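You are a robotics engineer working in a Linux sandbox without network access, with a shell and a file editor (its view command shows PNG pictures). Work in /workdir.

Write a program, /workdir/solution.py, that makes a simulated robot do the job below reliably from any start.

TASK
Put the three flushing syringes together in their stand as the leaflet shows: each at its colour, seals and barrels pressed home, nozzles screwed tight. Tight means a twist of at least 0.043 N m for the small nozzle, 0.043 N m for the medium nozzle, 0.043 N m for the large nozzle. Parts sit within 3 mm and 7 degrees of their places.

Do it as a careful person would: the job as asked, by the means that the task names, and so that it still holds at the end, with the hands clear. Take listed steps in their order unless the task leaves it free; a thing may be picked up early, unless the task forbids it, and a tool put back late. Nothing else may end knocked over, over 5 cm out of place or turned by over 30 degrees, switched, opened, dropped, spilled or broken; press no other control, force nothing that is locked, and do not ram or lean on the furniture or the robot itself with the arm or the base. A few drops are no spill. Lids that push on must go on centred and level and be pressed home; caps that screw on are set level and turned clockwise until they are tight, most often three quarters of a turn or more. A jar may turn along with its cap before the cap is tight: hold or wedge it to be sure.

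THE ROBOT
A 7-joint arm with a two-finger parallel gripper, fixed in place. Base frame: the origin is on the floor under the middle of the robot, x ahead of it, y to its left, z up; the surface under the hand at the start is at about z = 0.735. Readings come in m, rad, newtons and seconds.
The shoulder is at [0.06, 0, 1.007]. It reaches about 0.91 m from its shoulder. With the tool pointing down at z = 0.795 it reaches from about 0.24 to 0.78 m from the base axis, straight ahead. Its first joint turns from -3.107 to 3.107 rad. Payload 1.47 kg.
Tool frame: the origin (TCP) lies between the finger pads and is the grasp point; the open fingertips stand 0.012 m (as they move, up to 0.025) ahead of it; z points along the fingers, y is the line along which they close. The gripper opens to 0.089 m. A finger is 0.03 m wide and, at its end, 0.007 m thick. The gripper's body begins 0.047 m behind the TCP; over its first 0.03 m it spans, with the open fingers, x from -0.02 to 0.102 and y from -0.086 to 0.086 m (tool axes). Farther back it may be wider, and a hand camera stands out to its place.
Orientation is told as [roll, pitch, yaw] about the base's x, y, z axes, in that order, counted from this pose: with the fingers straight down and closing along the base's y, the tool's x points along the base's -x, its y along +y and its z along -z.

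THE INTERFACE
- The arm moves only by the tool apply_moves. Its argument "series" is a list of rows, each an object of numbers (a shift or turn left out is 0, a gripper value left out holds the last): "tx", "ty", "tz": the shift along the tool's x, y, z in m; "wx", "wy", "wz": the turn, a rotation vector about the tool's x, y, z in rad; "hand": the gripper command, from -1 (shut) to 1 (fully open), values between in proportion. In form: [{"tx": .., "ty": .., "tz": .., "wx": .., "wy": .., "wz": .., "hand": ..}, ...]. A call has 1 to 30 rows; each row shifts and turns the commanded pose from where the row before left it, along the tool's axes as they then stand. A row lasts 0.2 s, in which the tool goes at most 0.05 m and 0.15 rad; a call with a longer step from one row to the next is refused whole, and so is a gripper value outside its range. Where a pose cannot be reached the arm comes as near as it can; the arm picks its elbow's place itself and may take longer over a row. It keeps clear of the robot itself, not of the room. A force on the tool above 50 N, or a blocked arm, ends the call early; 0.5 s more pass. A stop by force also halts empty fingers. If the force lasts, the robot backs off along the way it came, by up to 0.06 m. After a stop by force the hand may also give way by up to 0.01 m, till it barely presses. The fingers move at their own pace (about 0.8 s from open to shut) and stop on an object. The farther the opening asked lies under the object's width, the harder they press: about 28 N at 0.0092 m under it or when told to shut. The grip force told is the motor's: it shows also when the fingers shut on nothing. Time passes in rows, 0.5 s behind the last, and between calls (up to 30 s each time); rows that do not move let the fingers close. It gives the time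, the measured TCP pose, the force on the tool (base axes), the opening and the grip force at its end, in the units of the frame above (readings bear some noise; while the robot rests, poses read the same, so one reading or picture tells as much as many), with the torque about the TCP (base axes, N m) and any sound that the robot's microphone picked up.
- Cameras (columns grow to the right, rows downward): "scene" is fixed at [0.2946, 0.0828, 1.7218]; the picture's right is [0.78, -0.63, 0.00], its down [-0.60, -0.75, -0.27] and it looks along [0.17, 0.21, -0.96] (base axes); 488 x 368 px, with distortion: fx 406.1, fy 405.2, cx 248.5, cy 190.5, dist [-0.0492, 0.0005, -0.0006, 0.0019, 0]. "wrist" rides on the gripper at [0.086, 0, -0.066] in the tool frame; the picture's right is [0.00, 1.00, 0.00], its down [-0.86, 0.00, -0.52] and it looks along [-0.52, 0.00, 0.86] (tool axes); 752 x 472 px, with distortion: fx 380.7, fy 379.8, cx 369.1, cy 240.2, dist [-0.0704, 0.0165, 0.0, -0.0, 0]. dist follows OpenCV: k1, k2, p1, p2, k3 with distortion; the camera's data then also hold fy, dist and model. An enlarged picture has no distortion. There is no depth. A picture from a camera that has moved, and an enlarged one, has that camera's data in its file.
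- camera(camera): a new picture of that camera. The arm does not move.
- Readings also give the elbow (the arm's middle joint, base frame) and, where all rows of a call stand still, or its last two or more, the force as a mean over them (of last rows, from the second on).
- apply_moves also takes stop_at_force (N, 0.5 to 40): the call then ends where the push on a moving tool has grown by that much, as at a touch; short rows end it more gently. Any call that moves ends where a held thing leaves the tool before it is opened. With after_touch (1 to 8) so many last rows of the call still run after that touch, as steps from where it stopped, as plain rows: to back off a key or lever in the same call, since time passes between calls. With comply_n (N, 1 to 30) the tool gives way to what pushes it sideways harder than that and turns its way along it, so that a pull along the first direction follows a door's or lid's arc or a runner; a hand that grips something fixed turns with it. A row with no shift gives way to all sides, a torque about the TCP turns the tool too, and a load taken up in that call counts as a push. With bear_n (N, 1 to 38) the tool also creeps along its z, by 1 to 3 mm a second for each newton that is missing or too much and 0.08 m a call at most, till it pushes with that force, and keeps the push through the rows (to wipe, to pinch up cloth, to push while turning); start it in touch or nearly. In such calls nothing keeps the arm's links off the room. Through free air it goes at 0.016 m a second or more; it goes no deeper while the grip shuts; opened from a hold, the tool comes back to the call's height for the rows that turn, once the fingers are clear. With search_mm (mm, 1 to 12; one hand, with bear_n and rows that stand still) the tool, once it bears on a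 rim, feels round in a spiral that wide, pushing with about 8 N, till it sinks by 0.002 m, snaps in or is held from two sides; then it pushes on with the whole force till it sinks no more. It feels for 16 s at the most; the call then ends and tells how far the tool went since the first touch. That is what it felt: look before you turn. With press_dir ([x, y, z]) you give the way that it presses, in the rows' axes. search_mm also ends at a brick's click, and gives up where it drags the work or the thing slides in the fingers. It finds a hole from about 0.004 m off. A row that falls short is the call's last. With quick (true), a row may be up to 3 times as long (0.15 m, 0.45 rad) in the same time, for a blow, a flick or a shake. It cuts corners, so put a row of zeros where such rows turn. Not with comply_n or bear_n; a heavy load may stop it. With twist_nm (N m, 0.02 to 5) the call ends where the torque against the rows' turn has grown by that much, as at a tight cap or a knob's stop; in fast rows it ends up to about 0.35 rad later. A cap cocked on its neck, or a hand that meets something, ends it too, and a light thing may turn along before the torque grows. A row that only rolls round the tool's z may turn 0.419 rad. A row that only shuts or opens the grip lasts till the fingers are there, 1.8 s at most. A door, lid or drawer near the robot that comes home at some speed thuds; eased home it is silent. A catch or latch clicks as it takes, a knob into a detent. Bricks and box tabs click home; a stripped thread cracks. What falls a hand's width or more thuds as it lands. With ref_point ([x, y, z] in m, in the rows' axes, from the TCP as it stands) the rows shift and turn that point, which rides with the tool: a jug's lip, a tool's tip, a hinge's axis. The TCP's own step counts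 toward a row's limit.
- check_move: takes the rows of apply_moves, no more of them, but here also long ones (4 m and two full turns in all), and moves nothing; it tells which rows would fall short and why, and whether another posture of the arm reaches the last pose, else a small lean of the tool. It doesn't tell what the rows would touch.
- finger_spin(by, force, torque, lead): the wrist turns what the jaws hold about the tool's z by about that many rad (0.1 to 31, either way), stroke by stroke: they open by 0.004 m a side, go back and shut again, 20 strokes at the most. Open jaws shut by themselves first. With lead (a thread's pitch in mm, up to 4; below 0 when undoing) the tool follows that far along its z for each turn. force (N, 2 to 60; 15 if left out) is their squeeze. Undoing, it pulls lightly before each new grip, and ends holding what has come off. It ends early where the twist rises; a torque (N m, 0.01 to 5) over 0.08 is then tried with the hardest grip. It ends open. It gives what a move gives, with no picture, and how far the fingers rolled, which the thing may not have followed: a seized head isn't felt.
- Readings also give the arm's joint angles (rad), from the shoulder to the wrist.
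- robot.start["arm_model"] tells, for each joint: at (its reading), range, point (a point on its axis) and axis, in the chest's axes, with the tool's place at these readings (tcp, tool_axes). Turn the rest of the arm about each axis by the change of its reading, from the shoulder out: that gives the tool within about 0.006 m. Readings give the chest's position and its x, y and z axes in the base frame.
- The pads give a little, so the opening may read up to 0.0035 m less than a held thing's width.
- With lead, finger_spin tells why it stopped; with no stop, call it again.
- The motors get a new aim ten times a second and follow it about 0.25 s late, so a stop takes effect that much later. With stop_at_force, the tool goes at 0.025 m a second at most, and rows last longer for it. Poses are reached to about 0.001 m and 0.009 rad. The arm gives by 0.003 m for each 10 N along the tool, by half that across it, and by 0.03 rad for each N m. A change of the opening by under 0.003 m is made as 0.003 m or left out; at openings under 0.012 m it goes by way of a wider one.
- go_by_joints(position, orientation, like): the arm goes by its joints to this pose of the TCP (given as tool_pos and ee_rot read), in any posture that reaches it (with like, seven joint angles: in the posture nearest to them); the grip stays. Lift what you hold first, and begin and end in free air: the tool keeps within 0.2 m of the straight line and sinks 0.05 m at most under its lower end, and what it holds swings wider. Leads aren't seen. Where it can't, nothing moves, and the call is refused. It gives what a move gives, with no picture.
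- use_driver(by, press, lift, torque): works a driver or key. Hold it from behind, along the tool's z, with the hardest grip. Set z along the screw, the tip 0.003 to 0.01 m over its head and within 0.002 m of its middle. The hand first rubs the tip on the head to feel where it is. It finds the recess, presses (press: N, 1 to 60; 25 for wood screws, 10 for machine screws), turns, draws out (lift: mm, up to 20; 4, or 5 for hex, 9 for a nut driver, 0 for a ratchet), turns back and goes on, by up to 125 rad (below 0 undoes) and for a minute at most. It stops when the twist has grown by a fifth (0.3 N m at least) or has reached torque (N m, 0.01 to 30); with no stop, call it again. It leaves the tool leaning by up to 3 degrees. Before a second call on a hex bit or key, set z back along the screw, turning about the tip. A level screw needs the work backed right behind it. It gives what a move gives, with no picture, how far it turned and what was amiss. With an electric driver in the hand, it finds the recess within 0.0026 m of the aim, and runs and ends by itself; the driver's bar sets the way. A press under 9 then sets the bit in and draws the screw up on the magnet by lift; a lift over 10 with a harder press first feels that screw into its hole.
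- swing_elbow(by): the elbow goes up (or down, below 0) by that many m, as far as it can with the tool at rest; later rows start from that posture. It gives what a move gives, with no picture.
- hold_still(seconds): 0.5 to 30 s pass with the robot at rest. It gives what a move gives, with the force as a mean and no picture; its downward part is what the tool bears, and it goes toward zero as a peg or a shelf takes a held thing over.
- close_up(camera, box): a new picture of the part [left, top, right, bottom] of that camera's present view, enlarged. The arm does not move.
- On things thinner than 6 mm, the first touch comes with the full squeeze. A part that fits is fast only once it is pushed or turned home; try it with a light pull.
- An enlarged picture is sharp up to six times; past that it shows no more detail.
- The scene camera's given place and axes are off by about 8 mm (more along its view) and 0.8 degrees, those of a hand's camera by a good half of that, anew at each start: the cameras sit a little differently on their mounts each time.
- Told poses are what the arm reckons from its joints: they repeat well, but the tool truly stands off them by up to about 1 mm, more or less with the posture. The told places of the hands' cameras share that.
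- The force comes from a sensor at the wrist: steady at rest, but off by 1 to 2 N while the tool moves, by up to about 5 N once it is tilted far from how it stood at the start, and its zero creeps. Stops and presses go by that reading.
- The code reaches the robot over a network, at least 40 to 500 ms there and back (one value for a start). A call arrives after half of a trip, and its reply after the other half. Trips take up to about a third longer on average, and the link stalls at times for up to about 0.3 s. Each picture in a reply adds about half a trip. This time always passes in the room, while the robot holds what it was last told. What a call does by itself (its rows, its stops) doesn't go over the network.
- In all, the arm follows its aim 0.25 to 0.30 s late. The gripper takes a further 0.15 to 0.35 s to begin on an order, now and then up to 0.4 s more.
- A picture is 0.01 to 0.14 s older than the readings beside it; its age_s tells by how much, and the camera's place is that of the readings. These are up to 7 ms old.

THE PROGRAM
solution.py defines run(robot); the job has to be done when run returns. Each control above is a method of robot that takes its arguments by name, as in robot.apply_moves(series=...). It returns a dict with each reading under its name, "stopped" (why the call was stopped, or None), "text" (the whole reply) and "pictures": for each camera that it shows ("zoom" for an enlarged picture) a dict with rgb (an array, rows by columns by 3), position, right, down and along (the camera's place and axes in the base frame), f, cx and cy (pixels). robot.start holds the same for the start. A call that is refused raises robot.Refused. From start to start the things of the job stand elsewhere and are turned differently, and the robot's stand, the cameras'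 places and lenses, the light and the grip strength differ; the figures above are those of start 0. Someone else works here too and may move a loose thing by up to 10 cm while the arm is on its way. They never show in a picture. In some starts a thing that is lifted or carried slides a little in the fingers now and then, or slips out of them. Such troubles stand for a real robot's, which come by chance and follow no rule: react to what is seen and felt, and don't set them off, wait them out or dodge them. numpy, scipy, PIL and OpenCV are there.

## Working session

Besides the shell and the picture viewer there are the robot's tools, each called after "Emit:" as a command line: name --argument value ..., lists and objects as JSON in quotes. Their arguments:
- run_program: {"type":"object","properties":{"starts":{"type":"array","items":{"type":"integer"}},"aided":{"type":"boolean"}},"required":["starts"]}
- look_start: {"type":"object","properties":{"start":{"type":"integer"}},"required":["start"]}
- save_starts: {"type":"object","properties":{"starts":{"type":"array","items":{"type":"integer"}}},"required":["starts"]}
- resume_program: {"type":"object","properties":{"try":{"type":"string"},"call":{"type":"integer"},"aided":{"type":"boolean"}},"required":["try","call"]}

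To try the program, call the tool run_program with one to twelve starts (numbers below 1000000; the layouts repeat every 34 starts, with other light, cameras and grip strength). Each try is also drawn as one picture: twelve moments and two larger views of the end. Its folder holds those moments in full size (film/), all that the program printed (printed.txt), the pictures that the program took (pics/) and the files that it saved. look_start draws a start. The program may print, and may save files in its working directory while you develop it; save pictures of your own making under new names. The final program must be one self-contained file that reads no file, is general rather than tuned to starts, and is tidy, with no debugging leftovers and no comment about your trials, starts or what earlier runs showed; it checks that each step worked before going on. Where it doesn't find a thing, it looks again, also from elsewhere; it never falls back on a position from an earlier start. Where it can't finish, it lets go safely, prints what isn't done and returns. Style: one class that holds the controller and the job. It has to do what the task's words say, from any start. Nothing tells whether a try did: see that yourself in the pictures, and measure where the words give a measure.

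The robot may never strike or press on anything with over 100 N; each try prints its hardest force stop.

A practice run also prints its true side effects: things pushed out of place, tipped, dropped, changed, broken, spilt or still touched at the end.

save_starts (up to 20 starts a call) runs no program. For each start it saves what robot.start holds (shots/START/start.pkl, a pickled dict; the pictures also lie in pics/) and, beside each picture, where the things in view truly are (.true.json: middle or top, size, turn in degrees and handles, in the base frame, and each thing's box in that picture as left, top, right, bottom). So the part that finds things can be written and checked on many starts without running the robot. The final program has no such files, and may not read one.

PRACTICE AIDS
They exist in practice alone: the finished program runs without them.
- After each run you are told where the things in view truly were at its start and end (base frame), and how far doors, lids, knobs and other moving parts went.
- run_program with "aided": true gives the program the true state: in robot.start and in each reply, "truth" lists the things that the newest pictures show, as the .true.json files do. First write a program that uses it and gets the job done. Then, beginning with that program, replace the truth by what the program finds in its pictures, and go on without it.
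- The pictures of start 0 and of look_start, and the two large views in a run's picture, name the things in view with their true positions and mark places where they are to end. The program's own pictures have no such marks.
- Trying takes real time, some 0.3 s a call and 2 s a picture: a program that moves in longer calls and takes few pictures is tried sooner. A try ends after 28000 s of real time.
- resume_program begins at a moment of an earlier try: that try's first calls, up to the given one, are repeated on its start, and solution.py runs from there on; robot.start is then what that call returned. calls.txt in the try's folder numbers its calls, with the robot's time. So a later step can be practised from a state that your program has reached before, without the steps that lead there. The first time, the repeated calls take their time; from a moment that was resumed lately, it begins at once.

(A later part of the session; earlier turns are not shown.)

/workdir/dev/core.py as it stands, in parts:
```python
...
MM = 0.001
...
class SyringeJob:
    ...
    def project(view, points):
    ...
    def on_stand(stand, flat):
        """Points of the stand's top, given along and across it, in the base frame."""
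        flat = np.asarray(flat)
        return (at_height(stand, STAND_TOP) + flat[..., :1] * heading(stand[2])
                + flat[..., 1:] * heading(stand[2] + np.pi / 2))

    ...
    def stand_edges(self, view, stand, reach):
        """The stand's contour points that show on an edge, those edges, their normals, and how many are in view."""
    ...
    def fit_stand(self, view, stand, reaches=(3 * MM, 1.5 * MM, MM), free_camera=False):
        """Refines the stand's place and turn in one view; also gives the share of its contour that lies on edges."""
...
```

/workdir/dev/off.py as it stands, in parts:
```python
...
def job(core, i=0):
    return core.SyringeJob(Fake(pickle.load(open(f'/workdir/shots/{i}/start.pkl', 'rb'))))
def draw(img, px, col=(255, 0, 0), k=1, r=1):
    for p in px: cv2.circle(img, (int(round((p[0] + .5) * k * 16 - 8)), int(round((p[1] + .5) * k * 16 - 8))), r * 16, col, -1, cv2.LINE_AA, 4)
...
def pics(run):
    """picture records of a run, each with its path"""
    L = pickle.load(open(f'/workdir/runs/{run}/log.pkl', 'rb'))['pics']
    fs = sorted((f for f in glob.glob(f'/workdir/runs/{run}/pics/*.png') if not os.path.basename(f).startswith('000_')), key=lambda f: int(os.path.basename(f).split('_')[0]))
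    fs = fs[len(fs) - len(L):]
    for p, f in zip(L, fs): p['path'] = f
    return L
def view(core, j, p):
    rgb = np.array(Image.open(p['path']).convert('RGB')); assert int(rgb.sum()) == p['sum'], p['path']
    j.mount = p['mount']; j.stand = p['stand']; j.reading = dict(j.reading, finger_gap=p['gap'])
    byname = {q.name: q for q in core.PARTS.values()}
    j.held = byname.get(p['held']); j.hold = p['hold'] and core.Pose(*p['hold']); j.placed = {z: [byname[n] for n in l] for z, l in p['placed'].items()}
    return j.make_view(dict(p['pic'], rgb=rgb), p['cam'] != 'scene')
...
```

```bash
cd /workdir/dev && grep -E 'target|mount' ../runs/023_start12/trace.txt | sed 's/array//g' | cut -c1-150 | head -14; cat > t_st.py <<'EOF'
import off, core, numpy as np, sys, cv2
from core import *
j = off.job(core); L = off.pics(sys.argv[1]); p = [q for q in L if q['n'] == int(sys.argv[2])][0]
v = off.view(core, j, p); im = cv2.resize(v.rgb[..., ::-1], None, fx=2, fy=2, interpolation=cv2.INTER_CUBIC)
st, sh = j.fit_stand(v, j.stand); print(j.stand, st, sh)
flat, e, n, shown = j.stand_edges(v, st, MM); off.draw(im, j.project(v, j.on_stand(st, flat)), (0, 0, 255), 2); off.draw(im, e, (0, 255, 0), 2)
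cv2.imwrite('/tmp/ov.png', im)
EOF
python3 t_st.py 023_start12 676
```

```text
mount [ 2.5   0.38 -7.92  0.22 -0.09 -6.63] stand [501.71 293.49] 164.00886480572305 (([502., 292., 745.]), 0, 164.0, '') bias [ 0.28  1.2  -0.1 ]
  target (([581.12, 262.62, 743.  ]), ([0., 0., 0.])) (([581., 261., 826.]), 0, -64.0, '')
  target (([499.34, 286.01, 743.  ]), ([0., 0., 0.])) (([498., 285., 831.]), 0, -58.0, '')
  target (([417.75, 309.49, 743.  ]), ([0., 0., 0.])) (([416., 308., 838.]), 1, -50.0, '')
  target (([580.32, 262.19, 743.  ]), ([-0.85, -0.31,  0.  ])) (([580., 261., 793.]), 0, -63.0, '')
  target (([499.16, 286.26, 743.  ]), ([-0.51,  0.37,  0.  ])) (([499., 285., 799.]), 0, -57.0, '')
  target (([416.23, 309.74, 743.  ]), ([0., 0., 0.])) (([417., 307., 805.]), 0, -49.0, '')
  target (([581.19, 262.41, 743.  ]), ([-0.18, -0.1 ,  0.  ])) (([581., 261., 793.]), 0, -63.0, '')
  target (([499.29, 286.2 , 743.  ]), ([-0.47,  0.39,  0.  ])) (([499., 285., 799.]), 0, -57.0, '')
  target (([417.74, 308.95, 743.  ]), ([ 0.72, -0.53,  0.  ])) (([418., 307., 805.]), 0, -49.0, '')
  target (([581.75, 262.81, 743.  ]), ([0.46, 0.14, 0.  ])) (([582., 261., 793.]), 0, -63.0, '')
      #483 t520 {'twist_nm': 0.065} 29 [582.6 262.4 883.5] [0.002, 0.016, -2.974] F [-0.5, 0.1, 1.1] Tz 0.02 gap 0.0156  stopped in row 19: the torque
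      #488 t525 {'twist_nm': 0.065} 20 [582.5 262.1 883.4] [-0.007, 0.011, -3.039] F [0.0, 0.0, 1.6] Tz 0.01 gap 0.0156  stopped in row 3: the torque 
      #494 t530 {'twist_nm': 0.065} 20 [582.3 262.  883.5] [-0.009, 0.01, -3.063] F [-0.5, 0.1, 2.4] Tz 0.0 gap 0.0156  stopped in row 3: the torque g
[0.49988089 0.29379939 2.85950412] [0.49972063 0.29386858 2.85955686] 0.9322033898305084
```

View /tmp/ov.png

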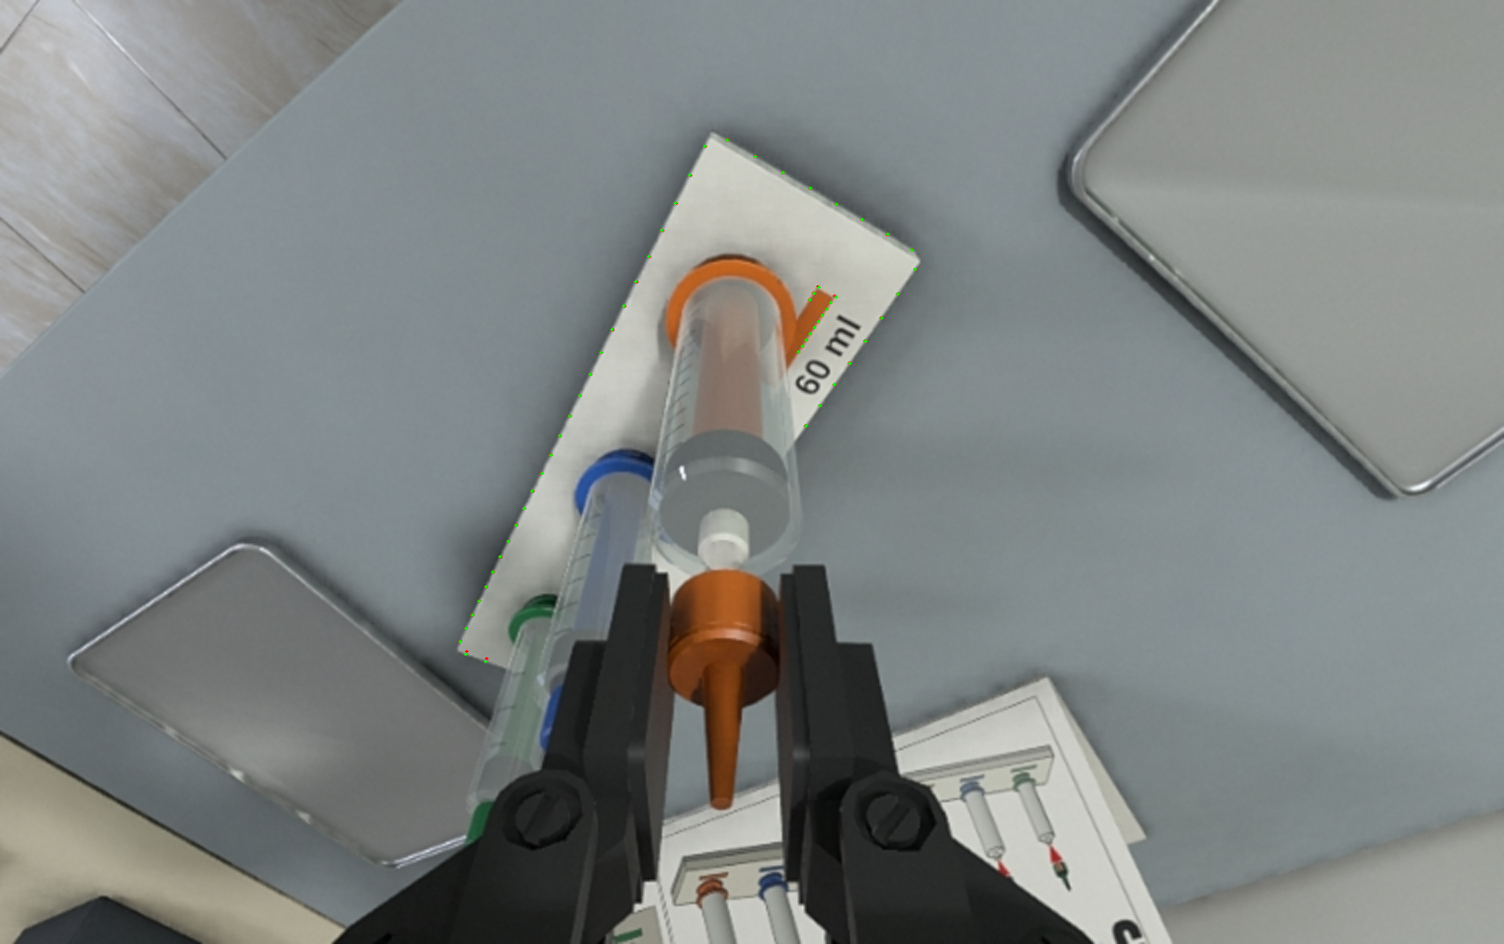

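```bash
cd /workdir && wc -l dev/core.py dev/trace.py && sed -n 1,420p dev/core.py
```

```text
 1016 dev/core.py
   95 dev/trace.py
 1111 total
"""Puts three flushing syringes together in their stand, guided by the hand camera and the wrist's force sensor."""
from collections import namedtuple

import cv2
import numpy as np
from scipy.ndimage import map_coordinates
from scipy.optimize import least_squares
from scipy.spatial.transform import Rotation

MM = 0.001
UP = np.array([0.0, 0.0, 1.0])
LEVEL = np.zeros(3)

# The robot.
SHOULDER = np.array([0.06, 0.0, 1.007])
ARM_LENGTH, WRIST_OFFSET, HAND_LENGTH = 0.642, 0.076, 0.2468
FINGERS_DOWN = np.diag([-1.0, 1.0, -1.0])
CAMERA_PLACE = np.array([0.0865, 0.0, -0.067])
CAMERA_AXES = Rotation.from_euler('xyz', [-0.5433, 0.0, np.pi / 2]).as_matrix()
FULL_OPENING = 0.089
# The tool's yaw, counted from the direction away from the shoulder, within which the last joint turns freely.
USUAL_YAW, LAST_YAW = -0.5, -5.7

# The bench and the stand.
BENCH = 0.735
TRAY = BENCH + 3.8 * MM
STAND_TOP = BENCH + 20 * MM
SOCKET_FLOOR = BENCH + 8 * MM
STAND_HALF = np.array([130, 40]) * MM
SOCKET_PITCH, SOCKET_Y = 85 * MM, 8 * MM
BAR_HALF, BAR_Y = np.array([19.9, 3.4]) * MM, -18 * MM

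SIZES = ('small', 'medium', 'large')
KINDS = ('plunger', 'seal', 'barrel', 'nozzle')
COLOURS = {'small': 'green', 'medium': 'blue', 'large': 'orange'}
HUES = {'green': 140.0, 'blue': 219.0, 'orange': 22.0}

THREAD_PITCH, THREAD, STROKE = 2 * MM, 4 * np.pi, 4.8
TIGHT = 0.065

# profile and body list (height, radius) pairs: what shows in colour, and all of it. width and grip: the part's
# width between the pads and the TCP's height over its base. mouth, seat, home: its base's height over the socket's
# floor where it meets what takes it, where it comes to rest on that, and where it is fast.
Part = namedtuple('Part', 'name kind size colour profile body height width grip mouth seat home')
Pose = namedtuple('Pose', 'base axis')
View = namedtuple('View', 'rgb place axes focal centre dist tool tool_axes gap cache')


def make_parts():
    parts = {}
    for size, bore, length, peg, neck in zip(SIZES, (19.6, 24, 29), (100.3, 111.3, 124.6), (3, 4, 5), (3.5, 4.3, 5.2)):
        r, rod, top, cup = bore / 2, 0.31 * bore, length - 3, neck + 4.6
        shapes = {
            'plunger': ([(0, r + 2.2), (0.8, r + 3), (13.2, r + 3), (14, r + 2.2), (14, rod), (length - 9, rod),
                         (length - 9, r - 2), (length - 6, r - 2), (length - 6, peg), (length - 1, peg),
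                         (length, peg - 1)], [], (bore - 4, length - 8, 12, 0, 0)),
            'seal': ([(0, r - 0.35), (11.1, r - 0.35), (12.9, r - 2.05)], [],
                     (bore - 0.6, 27.5, length, length - 4.7, length - 6)),
            'barrel': ([(0, r + 7), (3, r + 7)],
                       [(3, r + 2.2), (top - 11, r + 2.2), (top - 9, r + 0.2), (top - 9, neck), (top - 1, neck),
                        (top, neck - 1)], (bore + 4.4, top - 14, length + 7, 24.5, 23.3)),
            'nozzle': ([(0, cup - 0.2), (1, cup + 0.1), (12, cup + 0.1), (14, cup - 0.7), (14, 3.5), (38, 1.5)], [],
                       (2 * cup, 28.5, top + 23.3, top + 19.3, top + 14.7))}
        for kind, (profile, rest, measures) in shapes.items():
            body = np.array(profile + rest) * MM
            parts[kind, size] = Part(f'{size} {kind}', kind, size, 'black' if kind == 'seal' else COLOURS[size],
                                     np.array(profile) * MM, body, body[-1, 0], *(np.array(measures) * MM))
    return parts


PARTS = make_parts()


def unit(v):
    return v / np.linalg.norm(v, axis=-1, keepdims=True)


def heading(angle):
    return np.array([np.cos(angle), np.sin(angle), 0.0])


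def at_height(point, z):
    return np.array([point[0], point[1], z])


def apart(a, b):
    """The level distance between two points."""
    return float(np.hypot(a[0] - b[0], a[1] - b[1]))


def turn(rotation_vector):
    return Rotation.from_rotvec(rotation_vector).as_matrix()


def swing(a, b):
    """The shortest turn from one direction to another, as a rotation vector."""
    normal = np.cross(a, b)
    return normal * np.arctan2(np.linalg.norm(normal), a @ b) / (np.linalg.norm(normal) + 1e-12)


def wrap(angle):
    return (angle + np.pi) % (2 * np.pi) - np.pi


def shifts(*vectors):
    return [(*vector, 0, 0, 0) for vector in vectors]


def turns(*vectors):
    return [(0, 0, 0, *vector) for vector in vectors]


SIDEWAYS = shifts((3 * MM, 0, 0), (0, 3 * MM, 0))


class Setback(Exception):
    """A step did not work."""


class SyringeJob:
    def __init__(self, robot):
        self.robot = robot
        self.reading = robot.start
        self.mount = np.zeros(6)
        self.bias = np.zeros(3)
        self.stand = None
        self.sightings = {part.name: [] for part in PARTS.values()}
        self.placed = {size: [] for size in SIZES}
        self.held = self.hold = None
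        self.clicks = 0
        self.yaw = 0.0
        self.resync()

    # ------------------------------------------------------------------ moving

    @staticmethod
    def azimuth(point):
        return np.arctan2(point[1] - SHOULDER[1], point[0] - SHOULDER[0])

    @staticmethod
    def orientation(yaw, lean):
        return turn(lean) @ turn(UP * yaw) @ FINGERS_DOWN

    @staticmethod
    def hand_value(opening):
        return float(np.clip(2 * opening / FULL_OPENING - 1, -1, 1))

    @staticmethod
    def fingertip(opening):
        """How far the fingertips stand ahead of the TCP."""
        return 0.0255 - 0.0135 * ((opening - 0.015) / 0.074) ** 2

    @property
    def tool(self):
        return np.array(self.reading['tool_pos']) + self.bias

    @property
    def gap(self):
        return self.reading['finger_gap']

    @property
    def load(self):
        return self.reading.get('mean force', self.reading['ft_force'])[2]

    def resync(self):
        """Takes the measured pose as the commanded one, as the robot does after a stop."""
        self.aim = self.tool
        attitude = Rotation.from_euler('xyz', self.reading['ee_rot'])
        _, _, z, w = attitude.as_quat()
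        self.yaw += wrap(2 * np.arctan2(z, w) - self.yaw)
        self.lean = (attitude * Rotation.from_rotvec(-UP * self.yaw)).as_rotvec()

    def send(self, rows, **options):
        """Runs rows and tells whether they ran to their end."""
        self.reading = self.robot.apply_moves(series=rows, **options)
        self.clicks += any(word in str(self.reading.get('heard')) for word in ('snap', 'click'))
        if self.reading['stopped']:
            self.resync()
        if self.held and self.gap < self.held.width - 7 * MM:
            name, self.held = self.held.name, None
            raise Setback(f'the {name} slipped out of the fingers')
        return not self.reading['stopped']

    def rows_to(self, place, yaw, lean, step, swivel):
        """Rows that lead on a straight line from the commanded pose to the given one."""
        angle = abs(yaw - self.yaw) + np.linalg.norm(lean - self.lean)
        count = max(1, int(np.ceil(max(np.linalg.norm(place - self.aim) / step, angle / swivel))))
        rows, axes = [], self.orientation(self.yaw, self.lean)
        for share in np.arange(1, count + 1) / count:
            following = self.orientation(self.yaw + share * (yaw - self.yaw), self.lean + share * (lean - self.lean))
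            values = [*(axes.T @ (place - self.aim) / count), *Rotation.from_matrix(axes.T @ following).as_rotvec()]
            rows.append(dict(zip(('tx', 'ty', 'tz', 'wx', 'wy', 'wz'), np.round(values, 8).tolist())))
            axes = following
        return rows

    def move(self, place, yaw=None, lean=None, opening=None, step=0.04, swivel=0.14, **options):
        """Moves the tool straight to a pose and tells whether it got there without a stop."""
        place = np.array(place, float)
        yaw = self.yaw if yaw is None else yaw
        lean = self.lean if lean is None else np.array(lean, float)
        rows = self.rows_to(place, yaw, lean, step, swivel)
        if opening is not None:
            rows[0]['hand'] = self.hand_value(opening)
        start = self.aim, self.yaw, self.lean
        for first in range(0, len(rows), 30):
            share = min(first + 30, len(rows)) / len(rows)
            self.aim, self.yaw, self.lean = (a + share * (b - a) for a, b in zip(start, (place, yaw, lean)))
            if not self.send(rows[first:first + 30], **options):
                return False
        return True

    def set_opening(self, opening):
        self.send([{'hand': self.hand_value(opening)}])

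    def in_reach(self, place, yaw, lean):
        along = self.orientation(yaw, lean)[:, 2]
        wrist = place - HAND_LENGTH * along - SHOULDER
        return np.hypot(wrist @ along, np.linalg.norm(np.cross(wrist, along)) - WRIST_OFFSET) < ARM_LENGTH

    def go(self, place, yaw=None, lean=None, opening=None):
        """Moves through free air, with the fingers leaning outward as far as the reach asks for."""
        yaw = self.yaw if yaw is None else yaw
        lean = self.lean if lean is None else lean
        for extra in np.arange(0, 0.9, 0.01):
            leaning = lean - extra * heading(self.azimuth(place) + np.pi / 2)
            if self.in_reach(place, yaw, leaning):
                break
        else:
            raise Setback('a place is out of reach')
        if not self.move(place, yaw, leaning, opening):
            raise Setback(f'the arm was stopped: {self.reading["stopped"]}')
        if np.linalg.norm(self.tool - self.aim) > 8 * MM:
            self.resync()
            raise Setback('the arm fell short of a place')

    def unfold(self, azimuth):
        """Brings the arm, near the robot, into the upright posture from which all joints have room both ways."""
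        place, yaw = at_height(SHOULDER + 0.38 * heading(azimuth), 1.05), azimuth + USUAL_YAW
        self.reading = self.robot.go_by_joints(position=place.tolist(), orientation=[0, 0, float(yaw)],
                                               like=[float(azimuth), -0.2, 0, 2.0, 0, 1.35, -np.pi - USUAL_YAW])
        self.yaw = yaw
        self.resync()

    def retreat(self):
        self.rise()
        self.go(at_height(SHOULDER + 0.38 * heading(self.azimuth(self.aim)), 1.05), lean=LEVEL)

    def pause(self):
        """Lets the arm come to rest."""
        self.send([{}, {}])

    def safe_height(self):
        """The height at which the fingers, and what they hold, pass over everything on the bench."""
        top = max(self.obstacles()[:, 2].max(), TRAY + PARTS['plunger', 'large'].height)
        return top + 0.02 + (max(np.linalg.norm(self.hold.base), 0.03) if self.held else 0.03)

    def rise(self):
        height = self.safe_height()
        if self.aim[2] < height - MM:
            self.go(at_height(self.aim, height))

    def travel(self, place, yaw, lean=LEVEL, opening=None):
        """Goes up, over and down to a pose."""
        self.rise()
        height = max(self.safe_height(), place[2])
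        self.go(at_height(place, height), yaw, lean, opening)
        if height > place[2] + MM:
            self.go(place, yaw, lean)

    def steer(self, point, offset, tolerance):
        """Brings a point that rides with the tool over a given point, by the hand camera's exact pose."""
        for _ in range(4):
            self.pause()
            view = self.look()
            miss = at_height(point - view.tool - view.tool_axes @ offset, 0)
            if np.linalg.norm(miss) < tolerance:
                break
            self.move(self.aim + miss)
        return view

    def feel_down(self, distance, step=2 * MM, force=3.5):
        """Goes down until something is touched, by the distance at most; tells whether there was a touch."""
        return not self.move(self.aim - UP * distance, step=step, stop_at_force=force)

    def push(self, force, zero, travel=3 * MM, until_click=False):
        """Pushes straight down from a touch, steering against the arm's sideways give; tells the force reached."""
        start, clicks = self.tool, self.clicks
        for _ in range(24):
            missing = force - (self.load - zero)
            if missing < 1.5 or start[2] - self.tool[2] > travel or until_click and self.clicks > clicks:
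                break
            if not self.move(self.aim - UP * np.clip(missing / 2, 1, 4) * MM - 0.8 * at_height(self.tool - start, 0)):
                break
        return self.load - zero

    # ------------------------------------------------------------------ room for the hand

    @staticmethod
    def surface(part, pose):
        """Points spread over a part."""
        across = unit(np.cross(pose.axis, [0.3, 0.5, 0.2]))
        ring = np.array([turn(pose.axis * angle) @ across for angle in np.arange(8) * np.pi / 4])
        heights = np.r_[np.arange(0, part.height, 8 * MM), part.height]
        radii = np.interp(heights, *part.body.T)
        return np.vstack([pose.base + z * pose.axis + r * ring for z, r in zip(heights, radii)])

    def home_pose(self, part):
        return Pose(self.socket(part.size) + UP * part.home, UP)

    def obstacles(self, but=None):
        """Points on all that stands about, but for a given part and its syringe."""
        points = [np.array([[0, 0, BENCH]])]
        for part in PARTS.values():
            if part is not but:
                points += [self.surface(part, pose) for _, pose in self.sightings[part.name]]
        if self.stand is not None:
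            grid = np.stack(np.meshgrid(np.linspace(-1, 1, 27), np.linspace(-1, 1, 9)), axis=-1).reshape(-1, 2)
            points.append(self.on_stand(self.stand, grid * STAND_HALF))
            for size, parts in self.placed.items():
                if not (but is self.held and but and but.size == size):
                    points += [self.surface(part, self.home_pose(part)) for part in parts]
        return np.vstack(points)

    def clearance(self, points, place, axes, opening):
        """The least distance between the points and the hand on its way down to a pose."""
        tip, half = self.fingertip(opening), opening / 2
        boxes = (((-0.015, -half - 0.009, -0.047), (0.015, half + 0.009, tip)),
                 ((-0.016, -half - 0.022, -0.047), (0.016, half + 0.022, tip - 0.017)),
                 ((-0.022, -0.086, -0.077), (0.104, 0.086, -0.047)), ((-0.05, -0.086, -0.3), (0.12, 0.086, -0.077)))
        local = (np.vstack([points - UP * rise for rise in (0, 0.015, 0.04)]) - place) @ axes
        return min(np.linalg.norm(local - np.clip(local, low, high), axis=1).min() for low, high in boxes)

    def tool_pose(self, hold, pose, yaw):
        """The tool's place and lean that give a pose to a part which lies in the hand as 'hold'."""
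        lean = swing(self.orientation(yaw, LEVEL) @ hold.axis, pose.axis)
        return pose.base - self.orientation(yaw, lean) @ hold.base, lean

    def choose_yaw(self, part, hold, pose, lift, obstacles):
        """The cost and yaw of the best way to have a part at a pose, and at 'lift' over it, in the hand."""
        azimuth, best = self.azimuth(pose.base), (np.inf, None)
        near = obstacles[np.linalg.norm(obstacles - pose.base, axis=1) < 0.3]
        for offset in np.linspace(USUAL_YAW, LAST_YAW, 27):
            yaw = azimuth + offset
            place, lean = self.tool_pose(hold, pose, yaw)
            if self.in_reach(place + UP * lift, yaw, lean):
                room = self.clearance(near, place, self.orientation(yaw, lean), part.width + 0.02) if len(near) else 1
                cost = 1 - np.cos(offset) - 0.05 * offset + 3 * max(0, 1 - room / (8 * MM)) + 20 * (room < MM)
                best = min(best, (cost, yaw))
        return best

    def plan_grasp(self, part, pose):
        """How a standing part is to lie in the hand, and the yaw for taking it."""
        here, there, plans = self.obstacles(part), self.obstacles(), []
        for pitch in np.radians([0, 3, 6, 9, 12, 15, 18, 22, 26, 30]):
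            axis = np.array([-np.sin(pitch), 0, -np.cos(pitch)])
            height = part.grip - 0.017 + (0.015 * np.sin(pitch) if part.height < 0.05 else 0)
            hold = Pose(0.017 * UP - height * axis, axis)
            cost, yaw = self.choose_yaw(part, hold, pose, 0.015, here)
            at_mouth = Pose(self.socket(part.size) + UP * part.mouth, UP)
            plans.append((cost + self.choose_yaw(part, hold, at_mouth, 0.02, there[:0])[0] + 6 * pitch, pitch, hold, yaw))
        cost, _, hold, yaw = min(plans)
        if not np.isfinite(cost):
            raise Setback(f'the {part.name} is out of reach')
        return hold, yaw

    # ------------------------------------------------------------------ pictures

    def make_view(self, picture, on_hand=True):
        u, _, v = np.linalg.svd(np.array([picture['right'], picture['down'], picture['along']]).T)
        axes, place = u @ v, np.array(picture['position'])
        tool_axes = axes @ CAMERA_AXES.T
        view = View(picture['rgb'], place, axes, np.array([picture['f'], picture.get('fy', picture['f'])]),
                    np.array([picture['cx'], picture['cy']]) - 0.5, np.array(picture.get('dist', np.zeros(5))),
                    place - tool_axes @ CAMERA_PLACE, tool_axes, self.gap if on_hand else None, {})
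        return self.remount(view, self.mount) if on_hand else view

    @staticmethod
    def remount(view, mount):
        """The view as taken by a hand camera that is shifted and turned on its mount by the given amounts."""
        axes = view.tool_axes @ CAMERA_AXES
        return view._replace(place=view.tool + view.tool_axes @ CAMERA_PLACE + axes @ mount[:3],
                             axes=axes @ turn(mount[3:]))

    def look(self):
        return self.make_view(self.robot.camera(camera='wrist')['pictures']['wrist'])

    def foresee(self, view):
        """A view of the hand camera, moved to where the tool now stands."""
        return self.remount(view._replace(tool=self.tool, tool_axes=self.orientation(self.yaw, self.lean)), self.mount)

    def look_closely(self, view, points, margin):
        """An enlarged picture of the given points, which the given view shows from where the tool now stands."""
        pixels = self.project(view, np.array(points))
        pad = margin * self.scale(view, np.mean(points, axis=0))
        size = np.array(view.rgb.shape[1::-1])
        low = np.clip(pixels.min(axis=0) - pad, 0, size - 40)
        high = np.clip(pixels.max(axis=0) + pad, low + 40, size)
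        box = [int(value) for value in (*low, *high)]
        return self.make_view(self.robot.close_up(camera='wrist', box=box)['pictures']['zoom'])

    def look_at(self, view, part, pose):
        """An enlarged picture of what shows of a part in colour."""
        ends = [pose.base, pose.base + part.profile[-1, 0] * pose.axis]
        return self.look_closely(view, ends, part.profile[:, 1].max() + 0.012)

    @staticmethod
    def project(view, points):
        local = (points - view.place) @ view.axes
        depth = np.maximum(local[..., 2], 0.01)
        x, y = np.clip(local[..., 0] / depth, -3, 3), np.clip(local[..., 1] / depth, -3, 3)
        r2 = x * x + y * y
        k1, k2, p1, p2 = view.dist[:4]
        gain = 1 + k1 * r2 + k2 * r2 * r2
        return view.centre + view.focal * np.stack([x * gain + 2 * p1 * x * y + p2 * (r2 + 2 * x * x),
                                                    y * gain + 2 * p2 * x * y + p1 * (r2 + 2 * y * y)], axis=-1)

    @staticmethod
    def on_level(view, pixels, z):
        """The points at height z that show at the given pixels."""
        flat = (np.reshape(pixels, (-1, 1, 2)) - view.centre) / view.focal
```

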